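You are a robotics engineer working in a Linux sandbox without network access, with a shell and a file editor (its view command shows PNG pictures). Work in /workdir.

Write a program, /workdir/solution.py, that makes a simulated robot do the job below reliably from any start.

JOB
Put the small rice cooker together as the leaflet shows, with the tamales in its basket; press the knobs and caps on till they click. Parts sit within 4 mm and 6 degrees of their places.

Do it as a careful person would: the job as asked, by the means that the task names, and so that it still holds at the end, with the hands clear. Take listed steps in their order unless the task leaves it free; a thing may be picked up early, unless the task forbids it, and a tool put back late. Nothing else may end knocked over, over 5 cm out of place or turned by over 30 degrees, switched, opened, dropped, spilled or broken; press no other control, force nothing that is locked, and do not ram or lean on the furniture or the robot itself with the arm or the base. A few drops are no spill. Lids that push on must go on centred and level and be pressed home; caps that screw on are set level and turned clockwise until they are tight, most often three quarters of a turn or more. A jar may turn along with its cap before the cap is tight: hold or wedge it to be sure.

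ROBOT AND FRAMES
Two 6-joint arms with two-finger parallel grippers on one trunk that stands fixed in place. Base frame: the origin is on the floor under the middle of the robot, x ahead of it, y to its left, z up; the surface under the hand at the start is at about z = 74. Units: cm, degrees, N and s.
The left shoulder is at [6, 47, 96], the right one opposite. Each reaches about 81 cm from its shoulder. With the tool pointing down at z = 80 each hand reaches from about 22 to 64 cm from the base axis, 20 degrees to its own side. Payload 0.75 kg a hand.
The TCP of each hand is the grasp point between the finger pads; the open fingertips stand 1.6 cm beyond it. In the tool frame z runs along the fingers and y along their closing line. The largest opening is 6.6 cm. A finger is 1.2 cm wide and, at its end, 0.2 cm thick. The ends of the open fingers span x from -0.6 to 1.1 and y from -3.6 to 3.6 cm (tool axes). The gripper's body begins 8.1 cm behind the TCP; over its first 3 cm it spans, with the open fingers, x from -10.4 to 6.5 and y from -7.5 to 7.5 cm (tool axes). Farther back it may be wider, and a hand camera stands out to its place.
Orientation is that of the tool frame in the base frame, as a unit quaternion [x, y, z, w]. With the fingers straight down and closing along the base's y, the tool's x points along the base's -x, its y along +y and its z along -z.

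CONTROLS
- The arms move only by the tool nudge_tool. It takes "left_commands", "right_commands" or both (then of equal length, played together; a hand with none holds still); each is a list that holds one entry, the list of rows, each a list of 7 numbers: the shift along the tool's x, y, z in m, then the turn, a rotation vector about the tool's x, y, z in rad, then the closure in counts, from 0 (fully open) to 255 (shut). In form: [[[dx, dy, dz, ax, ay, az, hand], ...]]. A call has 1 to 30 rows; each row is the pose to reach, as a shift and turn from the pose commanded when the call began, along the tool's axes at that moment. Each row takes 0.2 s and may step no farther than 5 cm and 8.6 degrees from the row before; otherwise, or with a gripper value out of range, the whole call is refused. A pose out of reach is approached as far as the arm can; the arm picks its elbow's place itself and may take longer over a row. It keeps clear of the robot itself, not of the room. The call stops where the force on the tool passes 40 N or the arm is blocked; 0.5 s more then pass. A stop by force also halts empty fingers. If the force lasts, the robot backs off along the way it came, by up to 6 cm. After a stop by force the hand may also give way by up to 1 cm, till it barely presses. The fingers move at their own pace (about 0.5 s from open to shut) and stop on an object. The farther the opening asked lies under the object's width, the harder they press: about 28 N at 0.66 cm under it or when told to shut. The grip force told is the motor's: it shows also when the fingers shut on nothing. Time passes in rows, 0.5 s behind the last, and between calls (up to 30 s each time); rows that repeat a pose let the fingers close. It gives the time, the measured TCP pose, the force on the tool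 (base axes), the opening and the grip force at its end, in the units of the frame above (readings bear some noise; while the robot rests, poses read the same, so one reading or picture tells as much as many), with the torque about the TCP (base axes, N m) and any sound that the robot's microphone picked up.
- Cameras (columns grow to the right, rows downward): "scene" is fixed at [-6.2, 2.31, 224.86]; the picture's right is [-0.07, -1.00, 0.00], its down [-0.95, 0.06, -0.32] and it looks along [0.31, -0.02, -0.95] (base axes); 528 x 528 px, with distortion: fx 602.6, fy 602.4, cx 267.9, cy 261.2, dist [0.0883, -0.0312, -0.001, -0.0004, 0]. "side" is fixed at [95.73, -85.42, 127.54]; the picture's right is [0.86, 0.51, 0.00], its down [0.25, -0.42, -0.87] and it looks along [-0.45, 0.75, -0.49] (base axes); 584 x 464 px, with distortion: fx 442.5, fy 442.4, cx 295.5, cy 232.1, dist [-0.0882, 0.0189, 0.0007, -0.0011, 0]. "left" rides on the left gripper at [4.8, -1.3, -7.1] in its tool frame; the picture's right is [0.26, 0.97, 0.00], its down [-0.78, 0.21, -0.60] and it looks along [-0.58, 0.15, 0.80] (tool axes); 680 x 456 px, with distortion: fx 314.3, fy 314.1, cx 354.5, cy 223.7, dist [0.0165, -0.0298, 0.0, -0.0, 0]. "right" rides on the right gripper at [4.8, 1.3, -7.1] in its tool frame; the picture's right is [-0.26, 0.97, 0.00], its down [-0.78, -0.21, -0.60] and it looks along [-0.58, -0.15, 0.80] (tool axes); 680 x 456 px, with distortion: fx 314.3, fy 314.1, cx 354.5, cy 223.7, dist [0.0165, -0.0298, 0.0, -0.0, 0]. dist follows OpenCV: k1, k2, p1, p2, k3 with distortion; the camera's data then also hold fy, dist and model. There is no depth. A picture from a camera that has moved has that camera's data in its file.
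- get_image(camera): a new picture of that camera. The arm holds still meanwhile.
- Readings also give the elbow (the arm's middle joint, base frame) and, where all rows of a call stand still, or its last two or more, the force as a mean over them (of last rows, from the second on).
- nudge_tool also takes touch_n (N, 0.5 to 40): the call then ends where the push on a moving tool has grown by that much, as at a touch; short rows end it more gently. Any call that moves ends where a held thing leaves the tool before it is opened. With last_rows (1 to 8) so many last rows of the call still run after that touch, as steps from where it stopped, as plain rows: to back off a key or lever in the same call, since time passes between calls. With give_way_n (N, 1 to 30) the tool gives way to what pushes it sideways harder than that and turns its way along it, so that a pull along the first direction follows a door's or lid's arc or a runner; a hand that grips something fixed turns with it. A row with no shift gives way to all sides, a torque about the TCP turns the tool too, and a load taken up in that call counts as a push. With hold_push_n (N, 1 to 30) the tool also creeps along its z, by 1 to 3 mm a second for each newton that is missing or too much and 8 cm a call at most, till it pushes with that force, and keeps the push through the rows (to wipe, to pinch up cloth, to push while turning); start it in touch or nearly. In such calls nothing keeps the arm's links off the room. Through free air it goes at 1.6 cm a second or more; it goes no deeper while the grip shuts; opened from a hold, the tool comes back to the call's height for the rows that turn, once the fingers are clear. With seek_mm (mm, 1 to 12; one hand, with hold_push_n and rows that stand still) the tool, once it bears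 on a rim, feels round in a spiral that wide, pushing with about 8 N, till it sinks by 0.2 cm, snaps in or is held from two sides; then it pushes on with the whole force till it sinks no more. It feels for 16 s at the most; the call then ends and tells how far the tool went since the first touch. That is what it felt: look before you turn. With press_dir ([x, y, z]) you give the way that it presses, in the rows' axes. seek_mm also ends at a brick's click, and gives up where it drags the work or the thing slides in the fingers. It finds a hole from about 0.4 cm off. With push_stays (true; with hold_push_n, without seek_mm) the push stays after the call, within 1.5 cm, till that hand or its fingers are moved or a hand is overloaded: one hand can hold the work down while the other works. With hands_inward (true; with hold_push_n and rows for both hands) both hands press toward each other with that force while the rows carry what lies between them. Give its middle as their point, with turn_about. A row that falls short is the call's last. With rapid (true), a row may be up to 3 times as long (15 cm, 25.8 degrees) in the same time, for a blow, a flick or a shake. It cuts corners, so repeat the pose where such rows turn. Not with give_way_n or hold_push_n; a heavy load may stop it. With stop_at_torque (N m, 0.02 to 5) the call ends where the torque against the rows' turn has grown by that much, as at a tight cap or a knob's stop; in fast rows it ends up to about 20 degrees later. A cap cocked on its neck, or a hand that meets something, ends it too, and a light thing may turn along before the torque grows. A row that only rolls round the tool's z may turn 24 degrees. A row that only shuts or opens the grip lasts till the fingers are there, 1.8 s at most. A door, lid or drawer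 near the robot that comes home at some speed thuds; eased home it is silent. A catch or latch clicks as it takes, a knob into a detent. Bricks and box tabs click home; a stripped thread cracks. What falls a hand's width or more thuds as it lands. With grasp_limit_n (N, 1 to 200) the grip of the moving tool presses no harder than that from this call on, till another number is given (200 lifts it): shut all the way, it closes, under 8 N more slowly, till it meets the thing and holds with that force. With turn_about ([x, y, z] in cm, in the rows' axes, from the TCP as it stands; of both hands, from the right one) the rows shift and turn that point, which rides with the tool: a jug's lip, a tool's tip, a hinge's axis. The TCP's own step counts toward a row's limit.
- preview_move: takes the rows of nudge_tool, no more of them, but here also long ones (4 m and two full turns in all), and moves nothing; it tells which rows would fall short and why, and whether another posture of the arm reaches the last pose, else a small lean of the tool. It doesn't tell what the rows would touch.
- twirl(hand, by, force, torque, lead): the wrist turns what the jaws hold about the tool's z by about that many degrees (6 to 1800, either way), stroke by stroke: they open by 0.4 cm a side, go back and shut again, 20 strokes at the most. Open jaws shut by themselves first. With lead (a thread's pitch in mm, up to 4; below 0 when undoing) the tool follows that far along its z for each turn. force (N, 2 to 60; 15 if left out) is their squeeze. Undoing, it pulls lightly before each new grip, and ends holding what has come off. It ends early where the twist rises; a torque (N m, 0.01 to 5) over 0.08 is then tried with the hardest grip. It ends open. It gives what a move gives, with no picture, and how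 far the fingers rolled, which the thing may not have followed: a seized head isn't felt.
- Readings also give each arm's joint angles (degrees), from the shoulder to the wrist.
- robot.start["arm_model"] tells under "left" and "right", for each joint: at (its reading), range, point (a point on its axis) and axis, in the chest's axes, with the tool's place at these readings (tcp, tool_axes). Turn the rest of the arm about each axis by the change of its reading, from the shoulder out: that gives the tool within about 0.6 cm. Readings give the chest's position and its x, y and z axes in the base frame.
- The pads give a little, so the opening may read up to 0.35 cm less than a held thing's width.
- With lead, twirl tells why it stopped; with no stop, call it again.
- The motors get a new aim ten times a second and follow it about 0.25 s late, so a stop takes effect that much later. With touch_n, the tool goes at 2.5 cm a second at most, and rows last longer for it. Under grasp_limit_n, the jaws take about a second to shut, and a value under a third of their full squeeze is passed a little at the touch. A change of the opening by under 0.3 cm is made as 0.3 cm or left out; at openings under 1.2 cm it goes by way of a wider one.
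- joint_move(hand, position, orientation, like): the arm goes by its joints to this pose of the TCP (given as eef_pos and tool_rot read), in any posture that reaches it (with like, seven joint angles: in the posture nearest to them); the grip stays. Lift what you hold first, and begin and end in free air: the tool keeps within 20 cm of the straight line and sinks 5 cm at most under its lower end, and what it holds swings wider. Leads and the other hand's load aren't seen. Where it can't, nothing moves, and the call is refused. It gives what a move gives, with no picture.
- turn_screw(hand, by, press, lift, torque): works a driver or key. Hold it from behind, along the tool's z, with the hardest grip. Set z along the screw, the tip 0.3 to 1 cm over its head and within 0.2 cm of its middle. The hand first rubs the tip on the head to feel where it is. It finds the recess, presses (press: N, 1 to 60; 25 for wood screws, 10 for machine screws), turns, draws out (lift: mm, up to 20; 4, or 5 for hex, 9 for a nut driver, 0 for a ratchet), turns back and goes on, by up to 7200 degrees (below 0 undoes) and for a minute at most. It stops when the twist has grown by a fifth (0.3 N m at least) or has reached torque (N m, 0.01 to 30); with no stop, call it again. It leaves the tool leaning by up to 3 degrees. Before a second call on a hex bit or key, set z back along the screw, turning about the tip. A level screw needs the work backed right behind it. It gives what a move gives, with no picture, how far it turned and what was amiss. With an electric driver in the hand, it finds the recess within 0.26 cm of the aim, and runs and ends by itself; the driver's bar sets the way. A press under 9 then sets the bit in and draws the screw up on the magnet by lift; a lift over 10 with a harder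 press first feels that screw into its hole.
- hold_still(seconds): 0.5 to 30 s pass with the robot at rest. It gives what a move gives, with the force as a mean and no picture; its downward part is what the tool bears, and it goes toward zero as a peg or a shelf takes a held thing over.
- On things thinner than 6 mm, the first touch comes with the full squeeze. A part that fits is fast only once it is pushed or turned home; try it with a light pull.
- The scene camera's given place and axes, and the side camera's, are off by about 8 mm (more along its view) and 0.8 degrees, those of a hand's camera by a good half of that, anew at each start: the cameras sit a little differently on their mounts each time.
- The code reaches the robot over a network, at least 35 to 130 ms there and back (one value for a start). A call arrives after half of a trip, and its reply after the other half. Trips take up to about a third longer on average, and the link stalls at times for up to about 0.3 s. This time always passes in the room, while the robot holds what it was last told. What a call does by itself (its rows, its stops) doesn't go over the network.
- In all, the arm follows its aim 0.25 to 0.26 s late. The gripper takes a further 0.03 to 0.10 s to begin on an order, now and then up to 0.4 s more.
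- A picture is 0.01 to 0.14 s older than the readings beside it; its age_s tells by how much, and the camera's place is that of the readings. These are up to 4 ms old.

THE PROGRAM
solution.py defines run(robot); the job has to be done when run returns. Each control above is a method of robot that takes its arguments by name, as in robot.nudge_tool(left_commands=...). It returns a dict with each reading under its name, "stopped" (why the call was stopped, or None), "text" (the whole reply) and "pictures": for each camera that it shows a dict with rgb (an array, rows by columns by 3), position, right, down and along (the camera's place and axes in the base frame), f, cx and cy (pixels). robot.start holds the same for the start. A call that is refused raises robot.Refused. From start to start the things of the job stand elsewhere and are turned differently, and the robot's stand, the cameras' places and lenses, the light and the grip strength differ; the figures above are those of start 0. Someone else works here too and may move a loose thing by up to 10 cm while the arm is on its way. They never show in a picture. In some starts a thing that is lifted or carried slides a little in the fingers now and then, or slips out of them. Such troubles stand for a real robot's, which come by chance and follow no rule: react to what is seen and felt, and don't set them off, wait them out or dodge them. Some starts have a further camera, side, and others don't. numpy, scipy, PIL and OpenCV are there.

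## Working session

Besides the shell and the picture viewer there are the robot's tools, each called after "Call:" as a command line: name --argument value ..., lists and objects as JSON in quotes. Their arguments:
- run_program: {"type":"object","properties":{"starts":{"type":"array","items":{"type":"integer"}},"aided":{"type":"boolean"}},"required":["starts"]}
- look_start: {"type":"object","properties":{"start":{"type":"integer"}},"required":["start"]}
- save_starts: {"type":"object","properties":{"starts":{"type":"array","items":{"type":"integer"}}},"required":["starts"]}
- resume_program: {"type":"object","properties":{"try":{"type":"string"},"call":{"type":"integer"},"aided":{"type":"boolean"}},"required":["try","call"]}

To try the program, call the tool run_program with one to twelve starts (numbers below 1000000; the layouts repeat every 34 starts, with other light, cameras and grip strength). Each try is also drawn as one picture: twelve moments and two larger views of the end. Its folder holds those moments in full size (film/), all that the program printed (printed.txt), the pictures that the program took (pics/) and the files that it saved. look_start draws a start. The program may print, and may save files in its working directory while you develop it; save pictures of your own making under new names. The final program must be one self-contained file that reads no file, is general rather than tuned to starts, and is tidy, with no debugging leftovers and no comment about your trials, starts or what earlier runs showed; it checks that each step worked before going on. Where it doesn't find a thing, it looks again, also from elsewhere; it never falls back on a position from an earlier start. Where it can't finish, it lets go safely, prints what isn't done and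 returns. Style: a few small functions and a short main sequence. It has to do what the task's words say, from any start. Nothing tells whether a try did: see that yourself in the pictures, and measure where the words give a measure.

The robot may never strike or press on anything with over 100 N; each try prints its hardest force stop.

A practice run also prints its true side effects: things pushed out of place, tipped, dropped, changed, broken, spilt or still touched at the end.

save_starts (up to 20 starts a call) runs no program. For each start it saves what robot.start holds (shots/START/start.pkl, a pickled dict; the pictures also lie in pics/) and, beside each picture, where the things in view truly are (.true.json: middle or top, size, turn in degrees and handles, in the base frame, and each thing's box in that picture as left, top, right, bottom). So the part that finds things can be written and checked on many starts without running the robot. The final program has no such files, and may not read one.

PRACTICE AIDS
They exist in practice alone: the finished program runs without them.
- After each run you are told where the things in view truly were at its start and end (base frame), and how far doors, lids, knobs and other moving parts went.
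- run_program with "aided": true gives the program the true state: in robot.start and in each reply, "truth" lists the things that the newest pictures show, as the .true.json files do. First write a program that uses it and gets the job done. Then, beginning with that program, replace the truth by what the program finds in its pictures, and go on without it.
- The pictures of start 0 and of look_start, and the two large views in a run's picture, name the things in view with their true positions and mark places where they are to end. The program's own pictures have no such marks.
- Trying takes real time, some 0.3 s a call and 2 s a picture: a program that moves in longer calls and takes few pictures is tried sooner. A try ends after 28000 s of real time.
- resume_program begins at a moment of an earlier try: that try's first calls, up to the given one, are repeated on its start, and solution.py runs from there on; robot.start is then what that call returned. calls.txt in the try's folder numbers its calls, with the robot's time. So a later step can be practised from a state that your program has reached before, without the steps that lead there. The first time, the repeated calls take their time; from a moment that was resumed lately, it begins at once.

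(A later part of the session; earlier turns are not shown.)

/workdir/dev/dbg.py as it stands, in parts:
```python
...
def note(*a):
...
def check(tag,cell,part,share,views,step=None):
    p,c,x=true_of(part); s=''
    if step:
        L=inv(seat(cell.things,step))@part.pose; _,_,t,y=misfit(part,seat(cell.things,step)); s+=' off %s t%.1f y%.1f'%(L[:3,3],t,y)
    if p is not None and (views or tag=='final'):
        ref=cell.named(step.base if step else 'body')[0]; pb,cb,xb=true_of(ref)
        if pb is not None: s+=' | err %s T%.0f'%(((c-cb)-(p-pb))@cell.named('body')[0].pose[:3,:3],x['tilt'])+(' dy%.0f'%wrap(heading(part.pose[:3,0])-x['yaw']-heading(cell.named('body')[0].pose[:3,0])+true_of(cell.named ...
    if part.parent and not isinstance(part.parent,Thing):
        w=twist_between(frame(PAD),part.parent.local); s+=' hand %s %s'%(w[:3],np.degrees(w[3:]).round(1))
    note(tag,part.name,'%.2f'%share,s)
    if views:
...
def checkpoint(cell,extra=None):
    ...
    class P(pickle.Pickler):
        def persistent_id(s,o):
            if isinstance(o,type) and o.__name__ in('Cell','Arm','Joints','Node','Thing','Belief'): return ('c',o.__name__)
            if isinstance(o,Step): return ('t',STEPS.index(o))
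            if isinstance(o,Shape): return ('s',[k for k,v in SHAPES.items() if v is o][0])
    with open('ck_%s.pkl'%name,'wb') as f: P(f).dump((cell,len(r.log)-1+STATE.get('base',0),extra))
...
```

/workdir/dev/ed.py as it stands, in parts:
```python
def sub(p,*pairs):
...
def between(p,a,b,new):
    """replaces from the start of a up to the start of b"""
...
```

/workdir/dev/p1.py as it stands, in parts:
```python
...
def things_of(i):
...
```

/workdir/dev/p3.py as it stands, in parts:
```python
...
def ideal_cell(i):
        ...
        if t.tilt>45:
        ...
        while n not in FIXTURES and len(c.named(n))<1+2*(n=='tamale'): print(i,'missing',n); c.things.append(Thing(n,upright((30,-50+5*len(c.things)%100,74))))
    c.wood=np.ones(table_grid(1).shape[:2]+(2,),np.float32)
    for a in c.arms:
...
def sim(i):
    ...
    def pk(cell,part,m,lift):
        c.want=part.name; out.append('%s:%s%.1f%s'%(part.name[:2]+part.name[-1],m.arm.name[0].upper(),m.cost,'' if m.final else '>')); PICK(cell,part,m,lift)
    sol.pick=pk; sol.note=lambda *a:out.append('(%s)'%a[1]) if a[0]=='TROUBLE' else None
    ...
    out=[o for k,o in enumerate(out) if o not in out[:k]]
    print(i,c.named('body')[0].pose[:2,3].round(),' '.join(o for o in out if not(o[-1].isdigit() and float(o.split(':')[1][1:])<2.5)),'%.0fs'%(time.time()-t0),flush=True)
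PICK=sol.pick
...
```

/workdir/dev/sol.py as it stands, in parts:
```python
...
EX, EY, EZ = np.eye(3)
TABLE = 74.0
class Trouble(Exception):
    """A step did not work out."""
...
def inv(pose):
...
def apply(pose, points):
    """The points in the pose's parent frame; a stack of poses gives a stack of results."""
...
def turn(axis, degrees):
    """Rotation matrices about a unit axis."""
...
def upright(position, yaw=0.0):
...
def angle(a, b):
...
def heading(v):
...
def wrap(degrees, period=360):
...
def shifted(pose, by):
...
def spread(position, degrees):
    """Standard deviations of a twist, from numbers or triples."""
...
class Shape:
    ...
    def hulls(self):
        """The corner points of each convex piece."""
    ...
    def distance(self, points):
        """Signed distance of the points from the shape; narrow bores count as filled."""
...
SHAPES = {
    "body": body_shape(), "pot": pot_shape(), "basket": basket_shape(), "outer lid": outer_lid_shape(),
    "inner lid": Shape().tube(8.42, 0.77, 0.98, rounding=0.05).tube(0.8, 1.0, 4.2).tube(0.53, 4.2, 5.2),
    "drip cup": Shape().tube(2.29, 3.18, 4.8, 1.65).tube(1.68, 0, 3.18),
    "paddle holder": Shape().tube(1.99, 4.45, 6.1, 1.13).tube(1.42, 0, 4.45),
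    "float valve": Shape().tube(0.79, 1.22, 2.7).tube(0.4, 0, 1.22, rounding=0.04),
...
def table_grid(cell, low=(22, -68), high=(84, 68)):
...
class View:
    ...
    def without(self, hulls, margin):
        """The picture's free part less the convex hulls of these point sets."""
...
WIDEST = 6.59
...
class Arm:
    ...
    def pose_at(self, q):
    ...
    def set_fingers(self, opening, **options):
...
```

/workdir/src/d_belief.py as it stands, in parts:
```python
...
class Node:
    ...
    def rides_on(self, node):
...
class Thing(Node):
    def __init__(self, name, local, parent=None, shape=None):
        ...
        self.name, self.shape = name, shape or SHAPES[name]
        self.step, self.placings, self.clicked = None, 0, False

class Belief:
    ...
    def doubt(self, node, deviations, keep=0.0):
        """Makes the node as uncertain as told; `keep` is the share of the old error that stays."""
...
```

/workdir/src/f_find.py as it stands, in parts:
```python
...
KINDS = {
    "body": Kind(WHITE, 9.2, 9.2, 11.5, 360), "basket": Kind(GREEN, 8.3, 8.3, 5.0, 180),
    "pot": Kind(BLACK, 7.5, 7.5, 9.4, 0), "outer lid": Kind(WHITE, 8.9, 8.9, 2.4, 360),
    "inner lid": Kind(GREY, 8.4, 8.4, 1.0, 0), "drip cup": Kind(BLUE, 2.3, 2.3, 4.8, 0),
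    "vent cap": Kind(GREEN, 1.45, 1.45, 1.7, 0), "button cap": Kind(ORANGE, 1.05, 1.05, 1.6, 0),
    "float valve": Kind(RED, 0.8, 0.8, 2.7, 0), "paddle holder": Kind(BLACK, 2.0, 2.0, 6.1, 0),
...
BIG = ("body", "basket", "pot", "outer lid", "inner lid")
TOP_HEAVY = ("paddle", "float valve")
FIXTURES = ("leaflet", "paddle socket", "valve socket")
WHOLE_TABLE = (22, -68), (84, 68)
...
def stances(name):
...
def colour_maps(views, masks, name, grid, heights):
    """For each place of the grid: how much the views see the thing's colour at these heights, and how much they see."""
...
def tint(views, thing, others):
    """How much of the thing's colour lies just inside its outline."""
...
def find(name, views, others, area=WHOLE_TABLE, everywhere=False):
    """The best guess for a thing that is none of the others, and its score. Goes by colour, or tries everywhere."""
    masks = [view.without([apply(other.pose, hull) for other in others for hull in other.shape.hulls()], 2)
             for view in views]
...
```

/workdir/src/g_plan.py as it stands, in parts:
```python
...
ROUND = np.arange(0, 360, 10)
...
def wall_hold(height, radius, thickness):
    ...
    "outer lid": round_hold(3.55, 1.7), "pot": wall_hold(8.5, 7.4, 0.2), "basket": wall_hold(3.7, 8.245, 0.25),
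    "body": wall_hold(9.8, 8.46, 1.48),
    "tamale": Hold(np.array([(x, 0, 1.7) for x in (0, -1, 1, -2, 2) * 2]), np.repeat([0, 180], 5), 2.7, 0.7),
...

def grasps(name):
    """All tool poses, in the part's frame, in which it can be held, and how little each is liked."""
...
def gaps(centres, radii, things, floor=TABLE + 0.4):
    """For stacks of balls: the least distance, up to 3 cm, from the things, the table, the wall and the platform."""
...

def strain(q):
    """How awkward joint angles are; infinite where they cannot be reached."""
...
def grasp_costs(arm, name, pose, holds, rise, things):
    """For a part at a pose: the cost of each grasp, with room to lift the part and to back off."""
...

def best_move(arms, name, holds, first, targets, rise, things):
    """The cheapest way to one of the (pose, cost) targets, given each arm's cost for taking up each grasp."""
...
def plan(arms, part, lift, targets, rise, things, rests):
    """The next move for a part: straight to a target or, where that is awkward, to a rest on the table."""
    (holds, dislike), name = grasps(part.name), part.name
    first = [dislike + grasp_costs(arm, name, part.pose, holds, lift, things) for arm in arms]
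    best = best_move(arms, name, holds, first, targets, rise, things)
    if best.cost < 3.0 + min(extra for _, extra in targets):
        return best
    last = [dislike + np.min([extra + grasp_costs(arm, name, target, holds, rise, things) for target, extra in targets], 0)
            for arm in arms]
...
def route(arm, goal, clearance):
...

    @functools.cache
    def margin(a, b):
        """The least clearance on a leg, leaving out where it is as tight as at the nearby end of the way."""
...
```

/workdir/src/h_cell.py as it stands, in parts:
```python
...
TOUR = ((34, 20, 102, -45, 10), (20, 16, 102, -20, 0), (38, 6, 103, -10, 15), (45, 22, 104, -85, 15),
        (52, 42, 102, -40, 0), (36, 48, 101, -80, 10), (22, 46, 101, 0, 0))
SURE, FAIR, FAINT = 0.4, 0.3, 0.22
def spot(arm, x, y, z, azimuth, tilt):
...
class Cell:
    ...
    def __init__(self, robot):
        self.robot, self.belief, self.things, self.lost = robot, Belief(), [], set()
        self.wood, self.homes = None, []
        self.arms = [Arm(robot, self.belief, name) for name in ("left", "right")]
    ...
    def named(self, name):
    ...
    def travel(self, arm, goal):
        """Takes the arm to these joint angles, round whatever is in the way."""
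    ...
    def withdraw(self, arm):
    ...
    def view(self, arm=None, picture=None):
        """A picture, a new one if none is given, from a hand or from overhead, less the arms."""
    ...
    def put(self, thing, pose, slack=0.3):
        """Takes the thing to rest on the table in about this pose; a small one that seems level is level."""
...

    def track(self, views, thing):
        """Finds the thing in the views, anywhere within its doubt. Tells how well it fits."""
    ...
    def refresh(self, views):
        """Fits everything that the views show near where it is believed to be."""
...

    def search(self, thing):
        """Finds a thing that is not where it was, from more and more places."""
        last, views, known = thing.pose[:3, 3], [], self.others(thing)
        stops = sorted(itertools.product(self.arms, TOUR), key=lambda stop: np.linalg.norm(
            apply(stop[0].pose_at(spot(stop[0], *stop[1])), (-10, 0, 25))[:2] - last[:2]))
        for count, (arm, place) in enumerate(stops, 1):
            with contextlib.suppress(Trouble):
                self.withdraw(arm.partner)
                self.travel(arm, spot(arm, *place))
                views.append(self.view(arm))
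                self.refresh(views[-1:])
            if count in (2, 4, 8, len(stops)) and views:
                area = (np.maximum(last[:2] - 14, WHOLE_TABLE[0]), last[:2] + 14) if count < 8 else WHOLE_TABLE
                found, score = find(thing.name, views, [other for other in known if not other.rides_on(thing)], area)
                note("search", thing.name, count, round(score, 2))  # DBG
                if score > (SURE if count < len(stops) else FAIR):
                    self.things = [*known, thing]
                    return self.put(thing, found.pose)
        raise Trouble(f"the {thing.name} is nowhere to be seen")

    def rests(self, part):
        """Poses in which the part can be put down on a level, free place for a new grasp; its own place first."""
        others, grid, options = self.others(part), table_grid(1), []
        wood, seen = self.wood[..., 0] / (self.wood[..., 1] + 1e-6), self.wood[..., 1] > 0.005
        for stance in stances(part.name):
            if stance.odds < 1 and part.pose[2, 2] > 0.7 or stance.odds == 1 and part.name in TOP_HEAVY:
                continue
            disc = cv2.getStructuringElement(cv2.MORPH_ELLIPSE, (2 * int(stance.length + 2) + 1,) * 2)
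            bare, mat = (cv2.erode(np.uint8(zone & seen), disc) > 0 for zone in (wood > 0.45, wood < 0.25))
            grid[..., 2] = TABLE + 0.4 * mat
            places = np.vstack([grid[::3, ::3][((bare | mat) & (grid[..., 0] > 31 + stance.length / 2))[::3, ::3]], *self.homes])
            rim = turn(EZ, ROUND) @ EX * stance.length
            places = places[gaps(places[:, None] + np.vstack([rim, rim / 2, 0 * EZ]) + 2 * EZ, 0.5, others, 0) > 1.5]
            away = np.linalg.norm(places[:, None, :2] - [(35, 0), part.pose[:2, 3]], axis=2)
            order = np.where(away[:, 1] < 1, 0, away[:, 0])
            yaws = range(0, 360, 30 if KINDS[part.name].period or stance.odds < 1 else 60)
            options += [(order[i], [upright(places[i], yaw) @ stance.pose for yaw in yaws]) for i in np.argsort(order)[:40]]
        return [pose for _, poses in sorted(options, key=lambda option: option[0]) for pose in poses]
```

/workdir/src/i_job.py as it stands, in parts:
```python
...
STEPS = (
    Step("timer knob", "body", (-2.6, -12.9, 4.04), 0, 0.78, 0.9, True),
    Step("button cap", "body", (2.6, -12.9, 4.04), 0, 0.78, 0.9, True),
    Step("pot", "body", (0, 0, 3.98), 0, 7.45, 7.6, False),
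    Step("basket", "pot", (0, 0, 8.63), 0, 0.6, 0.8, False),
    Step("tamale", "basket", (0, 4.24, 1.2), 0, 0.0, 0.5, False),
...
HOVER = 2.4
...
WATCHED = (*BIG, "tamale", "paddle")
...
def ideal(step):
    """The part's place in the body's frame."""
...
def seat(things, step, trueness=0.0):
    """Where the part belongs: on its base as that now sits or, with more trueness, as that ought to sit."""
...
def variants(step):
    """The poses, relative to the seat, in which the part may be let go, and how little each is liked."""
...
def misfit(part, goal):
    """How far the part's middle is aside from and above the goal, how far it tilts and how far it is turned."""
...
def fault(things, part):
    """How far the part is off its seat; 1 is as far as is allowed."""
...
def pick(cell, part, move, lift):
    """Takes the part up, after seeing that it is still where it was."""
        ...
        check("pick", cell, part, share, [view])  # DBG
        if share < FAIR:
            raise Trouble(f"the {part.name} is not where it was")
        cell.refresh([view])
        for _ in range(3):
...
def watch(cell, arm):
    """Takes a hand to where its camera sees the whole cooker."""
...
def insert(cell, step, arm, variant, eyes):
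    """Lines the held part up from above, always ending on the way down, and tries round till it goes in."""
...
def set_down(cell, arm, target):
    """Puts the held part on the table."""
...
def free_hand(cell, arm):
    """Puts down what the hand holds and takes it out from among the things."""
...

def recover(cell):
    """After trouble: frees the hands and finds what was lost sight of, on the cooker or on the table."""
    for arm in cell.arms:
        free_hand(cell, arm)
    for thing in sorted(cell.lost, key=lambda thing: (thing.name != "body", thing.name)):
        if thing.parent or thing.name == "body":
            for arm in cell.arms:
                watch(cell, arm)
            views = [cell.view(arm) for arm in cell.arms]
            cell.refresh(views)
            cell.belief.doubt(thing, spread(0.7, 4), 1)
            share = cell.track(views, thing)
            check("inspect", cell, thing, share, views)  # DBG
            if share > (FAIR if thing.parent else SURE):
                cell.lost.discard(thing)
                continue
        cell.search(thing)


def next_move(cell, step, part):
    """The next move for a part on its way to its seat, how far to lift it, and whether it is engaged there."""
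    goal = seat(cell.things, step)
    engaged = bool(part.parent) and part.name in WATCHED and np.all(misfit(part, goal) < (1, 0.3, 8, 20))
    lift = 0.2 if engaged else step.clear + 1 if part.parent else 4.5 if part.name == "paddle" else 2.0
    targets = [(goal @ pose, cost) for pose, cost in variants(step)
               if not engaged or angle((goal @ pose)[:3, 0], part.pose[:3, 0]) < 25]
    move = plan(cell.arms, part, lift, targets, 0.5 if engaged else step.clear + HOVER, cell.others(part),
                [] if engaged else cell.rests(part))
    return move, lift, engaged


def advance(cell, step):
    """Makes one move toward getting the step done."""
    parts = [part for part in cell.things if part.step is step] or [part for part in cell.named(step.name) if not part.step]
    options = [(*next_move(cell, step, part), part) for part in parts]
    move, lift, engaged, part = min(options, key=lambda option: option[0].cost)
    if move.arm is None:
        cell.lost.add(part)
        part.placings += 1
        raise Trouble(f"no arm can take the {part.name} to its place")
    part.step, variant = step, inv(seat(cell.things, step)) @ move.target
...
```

View /workdir/v/a.png

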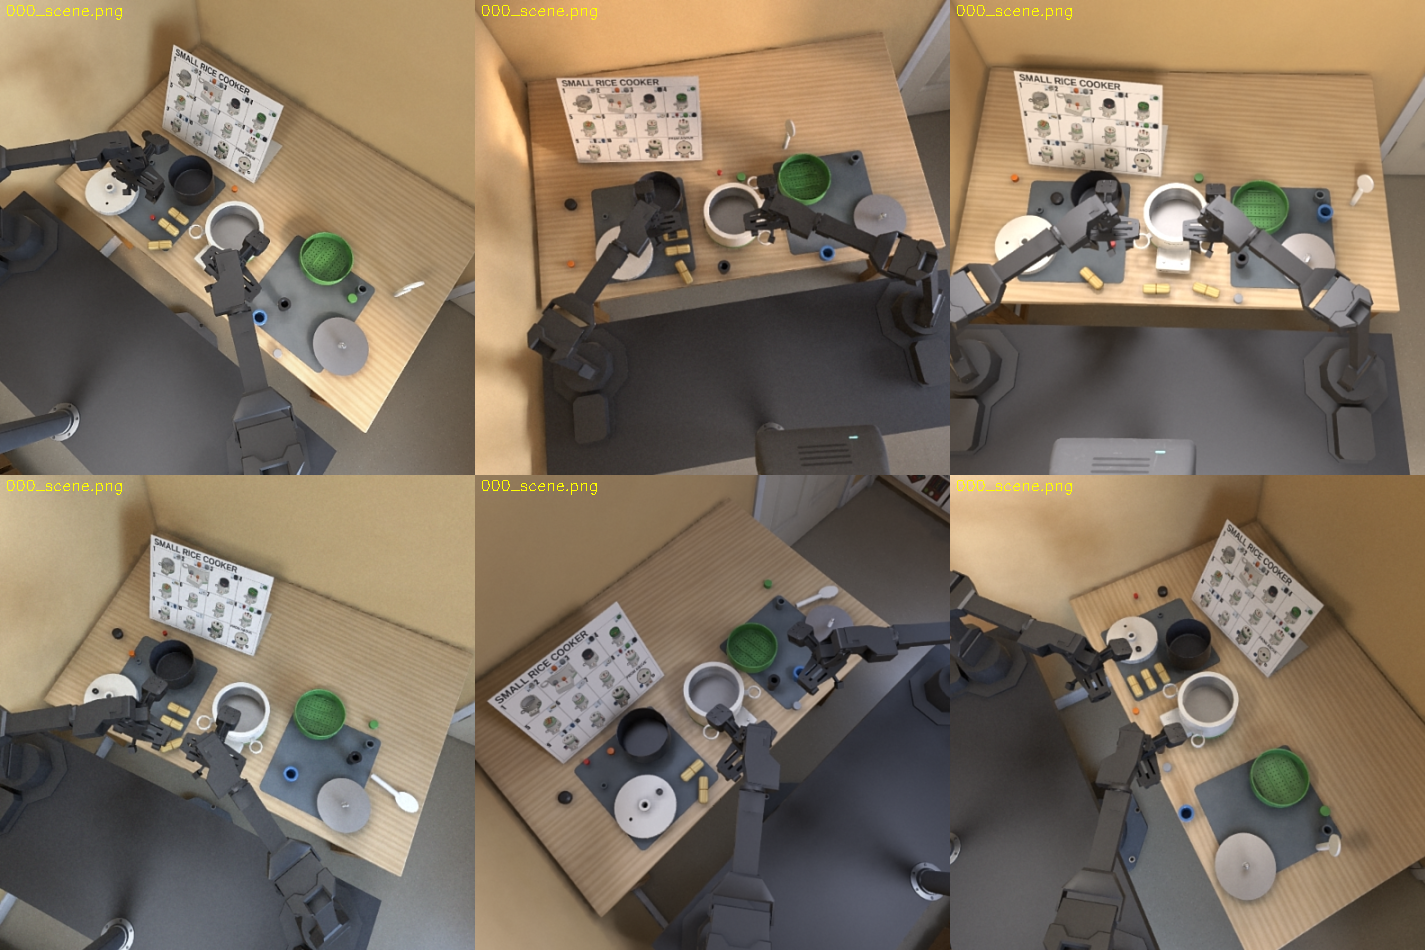

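```bash
cd /workdir; python dev/mont.py 3 0 0.8 shots/15/pics/000_scene.png shots/26/pics/000_scene.png shots/32/pics/000_scene.png shots/25/pics/000_scene.png shots/6/pics/000_scene.png shots/17/pics/000_scene.png; cd dev; python - <<'E'
from p3 import *
for i in range(34):
    for t in things_of(i):
        if t.tilt>9: print(i,t.name,t.raw['centre'],t.raw['yaw'],t.tilt,t.raw['foot_top_z'])
E
```

```text
11 vent cap [65.6, -45.0, 75.1] -167.0 11 [73.9, 76.2]
14 paddle [49.2, -57.0, 74.9] -15.0 90 [73.5, 76.2]
15 paddle [66.6, -58.1, 74.9] 38.0 90 [73.5, 76.2]
17 drip cup [29.9, -16.6, 76.6] 128.0 11 [73.7, 79.6]
19 tamale [29.7, 19.2, 75.4] 95.0 20 [73.8, 76.9]
21 drip cup [30.9, -26.5, 76.7] 127.0 12 [73.6, 79.7]
21 vent cap [64.8, -49.8, 75.1] 83.0 11 [73.9, 76.3]
22 drip cup [34.7, -20.3, 76.6] -141.0 10 [73.7, 79.5]
25 float valve [55.4, 39.0, 75.2] -111.0 90 [74.1, 76.3]
25 vent cap [63.8, -51.1, 75.1] -44.0 10 [73.9, 76.3]
26 paddle [51.5, -59.3, 74.9] -26.0 90 [73.5, 76.2]
27 paddle [58.3, -51.8, 74.9] -19.0 90 [73.5, 76.2]
27 timer knob [35.2, -15.4, 75.2] 146.0 13 [73.9, 76.5]
30 drip cup [29.7, -29.1, 76.6] -173.0 10 [73.8, 79.4]
32 drip cup [29.3, -37.4, 76.7] 110.0 14 [73.7, 79.7]
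32 paddle [72.7, -44.2, 74.9] -82.0 90 [73.5, 76.2]
33 button cap [58.5, 48.7, 75.0] 89.0 15 [74.0, 76.1]
```

View /workdir/v/a.png

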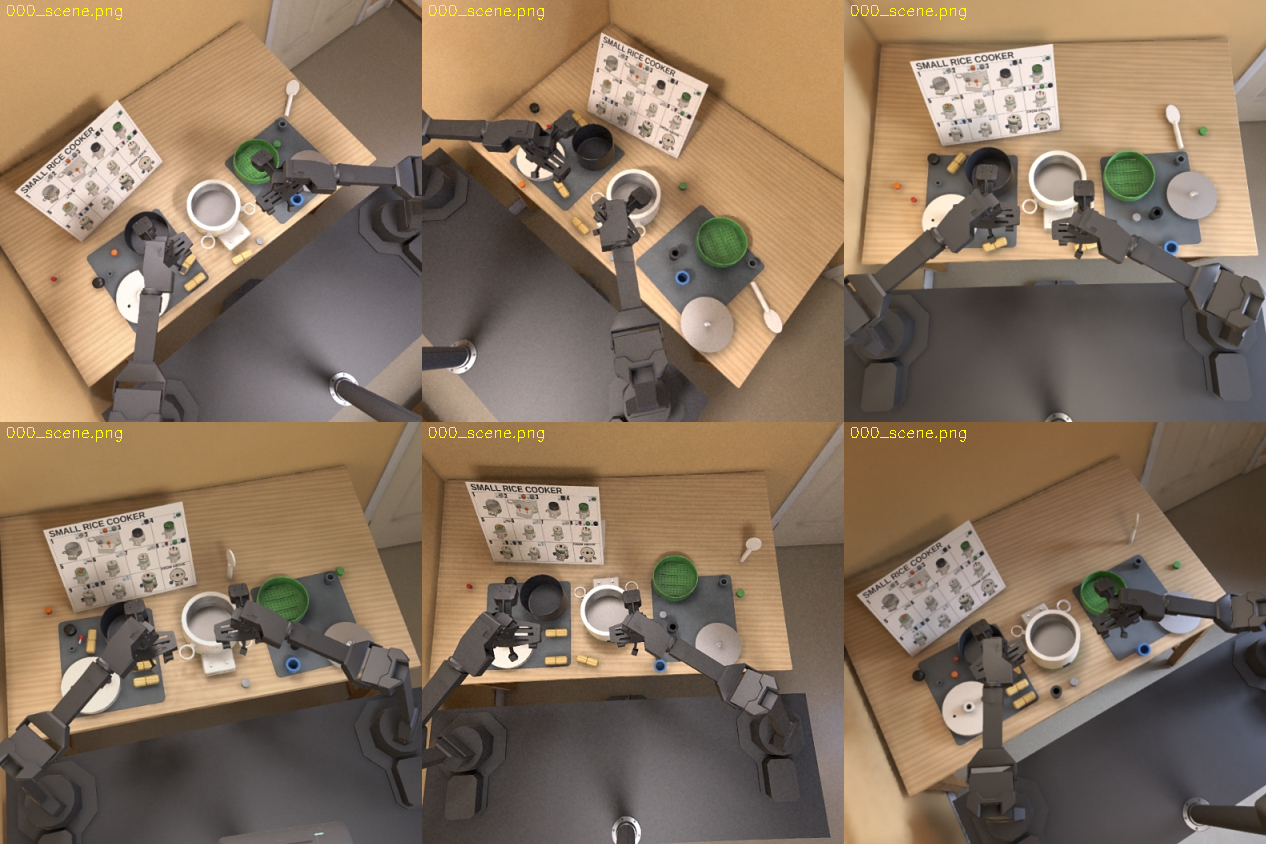

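```bash
cd /workdir; python - <<'E'
import sys; sys.path.insert(0,'dev')
from ed import *
sub('d_belief.py','self.step, self.placings, self.clicked = None, 0, False','self.step, self.placings, self.clicked, self.failures = None, 0, False, []')
sub('g_plan.py','"body": wall_hold(9.8, 8.46, 1.48)','"body": wall_hold(9.8, 8.52, 1.4)',
'''def best_move(''','''def first_costs(arms, part, lift, things):
    """For each arm the cost of taking the part up in each grasp; grasps like those that failed cost more."""
    holds, dislike = grasps(part.name)
    return [dislike + grasp_costs(arm, part.name, part.pose, holds, lift, things)
            + sum(1.5 * np.exp(-np.square(angle(holds[:, :3, 2], move.grasp[:3, 2]) / 25))
                  for move in part.failures if move.arm is arm) for arm in arms]


def best_move(''','''    first = [dislike + grasp_costs(arm, name, part.pose, holds, lift, things) for arm in arms]
''','''    first = first_costs(arms, part, lift, things)
''','''    if best.cost < 3.0 + min(extra for _, extra in targets):
        return best
''','''    if best.cost < 3.0 + min(extra for _, extra in targets) or np.isinf(first).all():
        return best
''','''def grasps(name):''','''@functools.cache
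def grasps(name):''','''def strain(q):''','''def room_for(name, poses, things):
    """For a stack of poses: how far a part would stand from the things."""
    shape, points = SHAPES[name], np.vstack([apply(thing.pose, thing.shape.corners) for thing in things])
    points = points[np.linalg.norm(points[:, None] - poses[::12, :3, 3], axis=2).min(1) < 24]
    inward = [shape.distance(apply(inv(pose), points)).min(initial=3) for pose in poses]
    return np.minimum(inward, gaps(apply(poses, shape.corners), 0, things, 0))


def strain(q):''')
between('h_cell.py','    def search(self, thing):',None,'''    def search(self, thing):
        """Finds a thing that is not where it was, from more and more places, which differ from time to time."""
        last, views, known = thing.pose[:3, 3], [], self.others(thing)
        places = TOUR + self.belief.random.uniform(-1, 1, np.shape(TOUR)) * (3, 3, 1, 15, 4) + (0, 0, 1, 0, 4)
        stops = sorted(itertools.product(self.arms, places), key=lambda stop: np.linalg.norm(
            apply(stop[0].pose_at(spot(stop[0], *stop[1])), (-10, 0, 25))[:2] - last[:2]))
        for count, (arm, place) in enumerate(stops, 1):
            with contextlib.suppress(Trouble):
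                self.withdraw(arm.partner)
                if arm.opening < WIDEST - 0.3:
                    self.withdraw(arm)
                    arm.set_fingers(WIDEST)
                self.travel(arm, spot(arm, *place))
                views.append(self.view(arm))
                self.refresh(views[-1:])
            if count in (2, 4, 8, len(stops)) and views:
                area = (np.maximum(last[:2] - 14, WHOLE_TABLE[0]), last[:2] + 14) if count < 8 else WHOLE_TABLE
                found, score = find(thing.name, views, [other for other in known if not other.rides_on(thing)], area)
                note("search", thing.name, count, round(score, 2))  # DBG
                if score > (SURE if count < len(stops) else FAIR):
                    self.things = [*known, thing]
                    return self.put(thing, found.pose)
        raise Trouble(f"the {thing.name} is nowhere to be seen")

    def on_mat(self, points):
        """Which of the points are over a mat."""
        x, y = np.rint(points[..., :2] - WHOLE_TABLE[0]).astype(int).T
        return self.mats[y.clip(0, len(self.mats) - 1), x.clip(0, self.mats.shape[1] - 1)].T

    def rests(self, part, near=(35, 0)):
        """Poses in which the part can be put down on a free place, level unless it is big; its own place first."""
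        others, options = self.others(part), []
        for stance in stances(part.name):
            if stance.odds < 1 and part.pose[2, 2] > 0.7 or stance.odds == 1 and part.name in TOP_HEAVY:
                continue
            places = np.vstack([table_grid(3, (31 + stance.length / 2, -55), (70, 55)).reshape(-1, 3), part.pose[:3, 3]])
            disc = np.vstack([turn(EZ, ROUND) @ EX * share for share in (1, 0.7, 0.35)])
            mat = self.on_mat(places[:, None] + disc * (stance.length + 1.5 * (part.name not in BIG)))
            places[:, 2] = TABLE + 0.4 * mat.any(1)
            free = gaps(places[:, None] + disc * stance.length + 1.5 * EZ, 0.5, others, 0) > 1.5
            places = places[free & (mat.all(1) | ~mat.any(1) | (part.name in BIG))]
            away = np.linalg.norm(places[:, None, :2] - [near, part.pose[:2, 3]], axis=2)
            order = np.where(away[:, 1] < 0.1, 0, away[:, 0])
            yaws = range(0, 360, 30 if KINDS[part.name].period or stance.odds < 1 else 60)
            options += [(order[i], [upright(places[i], yaw) @ stance.pose for yaw in yaws]) for i in np.argsort(order)[:40]]
        return [pose for _, poses in sorted(options, key=lambda option: option[0]) for pose in poses]
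''')
between('h_cell.py','        masks = [view.without','    def track(','''        self.mats = find_mats(views, self.things)

''')
sub('h_cell.py','self.wood, self.homes = None, []','self.mats = None')
open('src/f_find.py','a').write('''

def find_mats(views, things):
    """A map, in cm, of where no bare wood is; what the things hide is taken to be like its surroundings."""
    masks = [view.without([apply(t.pose, hull) for t in things for hull in t.shape.hulls()], 2) for view in views]
    maps = colour_maps(views, masks, "table", table_grid(1), [0])
    maps /= maps[..., 1:] + 0.005
    maps = cv2.GaussianBlur(maps, (0, 0), 0.7) + 0.05 * cv2.GaussianBlur(maps, (0, 0), 5)
    return maps[..., 0] < 0.35 * maps[..., 1]
''')
between('i_job.py','def recover(cell):',None,'''def recover(cell):
    """After trouble: frees the hands and finds what was lost sight of, on the cooker or on the table."""
    for arm in cell.arms:
        free_hand(cell, arm)
    for thing in sorted(cell.lost, key=lambda thing: (thing.name != "body", thing.name)):
        if not ((thing.parent or thing.name == "body") and thing in cell.things and see_again(cell, thing)):
            cell.search(thing)


def see_again(cell, thing):
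    """Looks from both sides for the body, or a part on it, near where it is believed to be."""
    for arm in cell.arms:
        watch(cell, arm)
    views = [cell.view(arm) for arm in cell.arms]
    cell.refresh(views)
    cell.belief.doubt(thing, spread(0.7, 4), 1)
    share = cell.track(views, thing)
    check("inspect", cell, thing, share, views)  # DBG
    if share > (FAIR if thing.parent else SURE):
        cell.lost.discard(thing)
    return thing not in cell.lost


# ---------------------------------------------------------------- what to do next

# A part and its move, how far to lift it first, and whether it is engaged in its seat already.
Errand = namedtuple("Errand", "part move lift engaged")
AWKWARD = 9.0


def lift_of(part):
    return part.step.clear + 1 if part.parent else 4.5 if part.name == "paddle" else 2.0


def loose_parts(cell):
    return [thing for thing in cell.things if thing.parent is None and thing.name not in ("body", *FIXTURES)]


def awkwardness(pose):
    """How badly the body stands for the arms; up to 1 will do."""
    x, y, yaw = pose[..., 0, 3], np.abs(pose[..., 1, 3]), wrap(heading(pose[..., :3, 0]) + 90)
    return np.max([(np.hypot(x - 6, 47 - y) - 57) / 9.5, (48 - x) / 12, y / 14, np.abs(yaw) / 97], 0)


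def strands(cell, pose):
    """Whether the finished cooker, in this pose, would keep the arms from a part that they could take up else."""
    cooker = [Thing("body", pose)] + [Thing(step.name, pose @ ideal(step)) for step in STEPS if step.name in BIG]
    near = [part for part in loose_parts(cell) if np.linalg.norm(part.pose[:3, 3] - pose[:3, 3]) < 24]
    return any(np.min(first_costs(cell.arms, part, lift_of(part), cooker)) > 4
               > np.min(first_costs(cell.arms, part, lift_of(part), [])) for part in near)


def bring_round(cell):
    """An errand that stands the empty body better, if it is too far, faces away or shuts a part off; else None."""
    body = cell.named("body")[0]
    now, others = awkwardness(body.pose), cell.others(body)
    if body.placings > 4 or any(thing.parent for thing in others) or now < 1 and not strands(cell, body.pose):
        return None
    places = table_grid(2, body.pose[:2, 3] - 10, body.pose[:2, 3] + 11).reshape(-1, 1, 3) - 0.2 * EZ
    poses = upright(places, heading(body.pose[:3, 0]) + np.arange(0, 360, 15)).reshape(-1, 4, 4)
    poses = poses[awkwardness(poses) < max(now - 0.2, 0.92)]
    room, mat = room_for("body", poses, others), cell.on_mat(apply(poses, body.shape.boxes[0][:3] * np.array([1, 1.35, 0])))
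    mat |= cell.on_mat(apply(poses, turn(EZ, ROUND) @ EX * 8)).any(1)
    costs = awkwardness(poses) + 0.3 * mat - 0.1 * room + 0.01 * np.linalg.norm(poses[:, :3, 3] - body.pose[:3, 3], axis=1)
    first = first_costs(cell.arms, body, 2.0, others)
    for i in sorted(np.flatnonzero(room > 1.2), key=costs.item):
        move = best_move(cell.arms, "body", grasps("body")[0], first, [(shifted(poses[i], 0.2 * mat[i] * EZ), 0)], HOVER, others)
        if move.cost < 3 and (awkwardness(poses[i]) > 1 or not strands(cell, poses[i])):
            body.placings += 1
            return Errand(body, move._replace(final=False), 2.0, False)
    body.placings = np.inf


def onward(cell, step, part, things, rests):
    """The next errand for a part on its way to its seat."""
    goal = seat(cell.things, step)
    engaged = bool(part.parent) and part.name in WATCHED and np.all(misfit(part, goal) < (1, 0.3, 8, 20))
    lift = 0.2 if engaged else lift_of(part)
    targets = [(goal @ pose, cost) for pose, cost in variants(step)
               if not engaged or angle((goal @ pose)[:3, 0], part.pose[:3, 0]) < 25]
    move = plan(cell.arms, part, lift, targets, 0.5 if engaged else step.clear + HOVER, things, [] if engaged else rests)
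    return Errand(part, move, lift, engaged)


def make_room(cell, step, errand):
    """An errand that takes a loose thing out of the way of this one, if that helps; else this one."""
    part, places = errand.part, np.array([errand.part.pose[:3, 3], seat(cell.things, step)[:3, 3]])
    near = sorted((thing.shape.distance(apply(inv(thing.pose), places)).min(), i, thing)
                  for i, thing in enumerate(loose_parts(cell)) if thing is not part)
    for *_, blocker in near[:4]:
        things = [thing for thing in cell.others(part) if thing is not blocker]
        freed = onward(cell, step, part, things, cell.rests(part)[:60])
        if freed.move.cost < min(AWKWARD, errand.move.cost - 2):
            arm, grasp = freed.move.arm, freed.move.grasp[None]
            targets = [(rest, 0.003 * i) for i, rest in enumerate(cell.rests(blocker, blocker.pose[:2, 3])) if sum(
                grasp_costs(arm, part.name, pose, grasp, rise, [Thing(blocker.name, rest, shape=blocker.shape)])[0]
                for pose, rise in ((part.pose, freed.lift), (freed.move.target, HOVER))) < freed.move.cost + 0.2]
            first = first_costs(cell.arms, blocker, lift_of(blocker), cell.others(blocker))
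            move = best_move(cell.arms, blocker.name, grasps(blocker.name)[0], first, targets, HOVER, cell.others(blocker))
            if move.cost < AWKWARD:
                return Errand(blocker, move._replace(final=False), lift_of(blocker), False)
    return errand


def next_errand(cell, step):
    """What to take up next, and where to put it, to get on with the step."""
    parts = [part for part in cell.things if part.step is step] or [part for part in cell.named(step.name) if not part.step]
    for name, found in (("body", cell.named("body")), (step.name, parts)):
        if not found:
            cell.lost = {Thing(name, upright((50, 0, TABLE)))}
            raise Trouble(f"the {name} has not been seen yet")
    if errand := bring_round(cell):
        return errand
    errands = [onward(cell, step, part, cell.others(part), []) for part in parts]
    errand = min(errands, key=lambda errand: errand.move.cost)
    if errand.move.cost > 5 - 2 * (step.name != "tamale") and not errand.engaged:
        errands = [onward(cell, step, part, cell.others(part), cell.rests(part)) for part in parts]
        errand = min(errands, key=lambda errand: errand.move.cost)
    errand = make_room(cell, step, errand) if errand.move.cost > AWKWARD and not errand.engaged else errand
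    if errand.move.arm is None:
        cell.lost.add(errand.part)
        errand.part.placings += 2
        raise Trouble(f"no arm can take the {step.name} to its place")
    return errand


def advance(cell, step):
    """Runs one errand toward getting the step done."""
    part, move, lift, engaged = next_errand(cell, step)
    part.step, variant = step if move.final else part.step, inv(seat(cell.things, step)) @ move.target
    note("plan", part.name, move.arm.name, round(move.cost, 2), move.final or (move.target[:2, 3].round(), heading(move.target[:3, 0]).round()), "engaged" * int(engaged), "tilt", angle(move.grasp[:3, 2], -EZ).round(), "lean", angle(variant[:3, 2], EZ).round(), variant[2, 3].round(1), move.grasp[0, 3].round(1))  # DBG
    part.failures.append(move)
    pick(cell, part, move, lift)
    if move.final:
        place(cell, step, move.arm, variant, engaged)
    else:
        set_down(cell, move.arm, move.target)
    part.failures.pop()
    if part.name == "body":
        cell.lost.add(part)
        recover(cell)


def pending(cell, strict=False):
    """The steps that are not done. A part that is nearly right is corrected a few times, unless it is covered."""
    done = {part.step: part for part in cell.things if part.step and part.parent}
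    top = max((i for i, step in enumerate(STEPS) if step in done and step.name in (*BIG, "lid knob")), default=0)

    def allowed(i, part):
        return 1 if strict else np.inf if i < top else 0.62 + 0.1 * part.placings if part.placings < 5 else 2.5

    return [step for i, step in enumerate(STEPS)
            if step not in done or done[step] in cell.lost or fault(cell.things, done[step]) > allowed(i, done[step])]


def assemble(cell):
    """Works through the steps, with as many errands and fresh attempts as each takes."""
    attempts, troubled = Counter(), False
    while steps := pending(cell):
        attempts[steps[0]] += 1
        if attempts[steps[0]] > 18:
            raise Trouble(f"the {steps[0].name} could not be put in its place")
        try:
            recover(cell) if troubled else advance(cell, steps[0])
            troubled = False
            checkpoint(cell)  # DBG
        except Trouble as trouble:
            note("TROUBLE", trouble)  # DBG
            troubled = True
''')
sub('i_job.py','''        if share < FAIR:
            raise Trouble(f"the {part.name} is not where it was")
        cell.refresh''','''        if share < (FAINT if part.name == "tamale" else FAIR):
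            raise Trouble(f"the {part.name} is not where it was")
        cell.refresh''')
sub('dev/p3.py',"c.wood=np.ones(table_grid(1).shape[:2]+(2,),np.float32)","c.mats=np.zeros(table_grid(1).shape[:2],bool)","LIE={}","LIE={(14,'paddle'):-105,(27,'paddle'):-109,(26,'paddle'):-116,(15,'paddle'):-52,(32,'paddle'):8,(25,'float valve'):-21}",
"m.cost,'' if m.final else '>'))","m.cost,'' if m.final else '>(%d,%d,%d)'%(*m.target[:2,3],heading(m.target[:3,0]))))","float(o.split(':')[1][1:])<2.5","float(o.split(':')[1][1:])<2.5+2.5*(o[:2]=='ta')")
sub('dev/dbg.py',"note(tag,part.name,'%.2f'%share,s)","note(tag,part.name,'%.2f'%share+('/%.2f'%tint(views,part,cell.things) if views else ''),s)","if isinstance(o,Step): return ('t',STEPS.index(o))","if isinstance(o,Step): return ('t',STEPS.index(o))\n            if isinstance(o,type) and o.__name__=='Move': return ('c','Move')")
E
python build.py -m rec.py dbg.py; cd dev; export OMP_NUM_THREADS=1; timeout 560 python p3.py 6 4 20 14 15 25 > /tmp/a.txt 2>&1 & timeout 560 python p3.py 17 7 28 27 26 32 22 2>&1 | tail -20; wait; cat /tmp/a.txt | tail -20
```

```text
Traceback (most recent call last):
  File "/workdir/dev/p3.py", line 35, in <module>
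    for i in sys.argv[1:]: sim(int(i))
                           ~~~^^^^^^^^
  File "/workdir/dev/p3.py", line 29, in sim
    try: assemble(c)
         ~~~~~~~~^^^
  File "/workdir/dev/sol.py", line 1833, in assemble
    recover(cell) if troubled else advance(cell, steps[0])
                                   ~~~~~~~^^^^^^^^^^^^^^^^
  File "/workdir/dev/sol.py", line 1798, in advance
    part, move, lift, engaged = next_errand(cell, step)
                                ~~~~~~~~~~~^^^^^^^^^^^^
  File "/workdir/dev/sol.py", line 1781, in next_errand
    if errand := bring_round(cell):
                 ~~~~~~~~~~~^^^^^^
  File "/workdir/dev/sol.py", line 1736, in bring_round
    move = best_move(cell.arms, "body", grasps("body")[0], first, [(shifted(poses[i], 0.2 * mat[i] * EZ), 0)], HOVER, others)
                                                                                      ~~~~~~~~~~~~~^~~~
ValueError: operands could not be broadcast together with shapes (2541,) (3,) 
Traceback (most recent call last):
  File "/workdir/dev/p3.py", line 35, in <module>
    for i in sys.argv[1:]: sim(int(i))
                           ~~~^^^^^^^^
  File "/workdir/dev/p3.py", line 29, in sim
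    try: assemble(c)
         ~~~~~~~~^^^
  File "/workdir/dev/sol.py", line 1833, in assemble
    recover(cell) if troubled else advance(cell, steps[0])
                                   ~~~~~~~^^^^^^^^^^^^^^^^
  File "/workdir/dev/sol.py", line 1798, in advance
    part, move, lift, engaged = next_errand(cell, step)
                                ~~~~~~~~~~~^^^^^^^^^^^^
  File "/workdir/dev/sol.py", line 1781, in next_errand
    if errand := bring_round(cell):
                 ~~~~~~~~~~~^^^^^^
  File "/workdir/dev/sol.py", line 1736, in bring_round
    move = best_move(cell.arms, "body", grasps("body")[0], first, [(shifted(poses[i], 0.2 * mat[i] * EZ), 0)], HOVER, others)
                                                                                      ~~~~~~~~~~~~~^~~~
ValueError: operands could not be broadcast together with shapes (2541,) (3,) 
```

```bash
cd /workdir; wc -l src/*.py; ls dev
```

```text
   80 src/a_geometry.py
  183 src/b_shapes.py
  142 src/c_vision.py
  157 src/d_belief.py
  201 src/e_arm.py
  191 src/f_find.py
  149 src/g_plan.py
  236 src/h_cell.py
  483 src/i_job.py
 1822 total
D.json
D1.json
D2.2.json
an1.py
an2.py
an3.py
an4.py
an5.py
an6.py
an7.py
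ba.py
ba2.py
base.py
c1.py
c2.py
c3.py
cal_36.pkl
cal_40.pkl
cal_44.pkl
cal_48.pkl
cal_59.pkl
cal_61.pkl
cal_66.pkl
cal_68.pkl
core.py
dbg.py
dims.py
ed.py
ex1.py
ex2.py
ex3.py
fing.py
grid.py
hid.pkl
k1.py
k2.py
k3.py
k4.py
k5.py
k6.py
k7.py
lg.sh
m1.py
m2.py
mont.py
mounts.pkl
o1
o2
off.py
p1.py
p2.py
p3.py
p4.py
p5.py
p6.py
p7.py
plot.py
q1.py
q2.py
q3.py
q4.py
q5.py
q6.py
q7.py
q8.py
r1.py
r2.py
r3.py
r4.py
r5.py
rec.py
s1.py
s2.py
s3.py
s4.py
s5.py
s6.py
s7.py
score.py
sol.py
sv
t1.py
t2.py
t3.py
t4.py
t5.py
v1.py
v2.py
v3.py
v4.py
v5.py
v6.py
v7.py
v8.py
```

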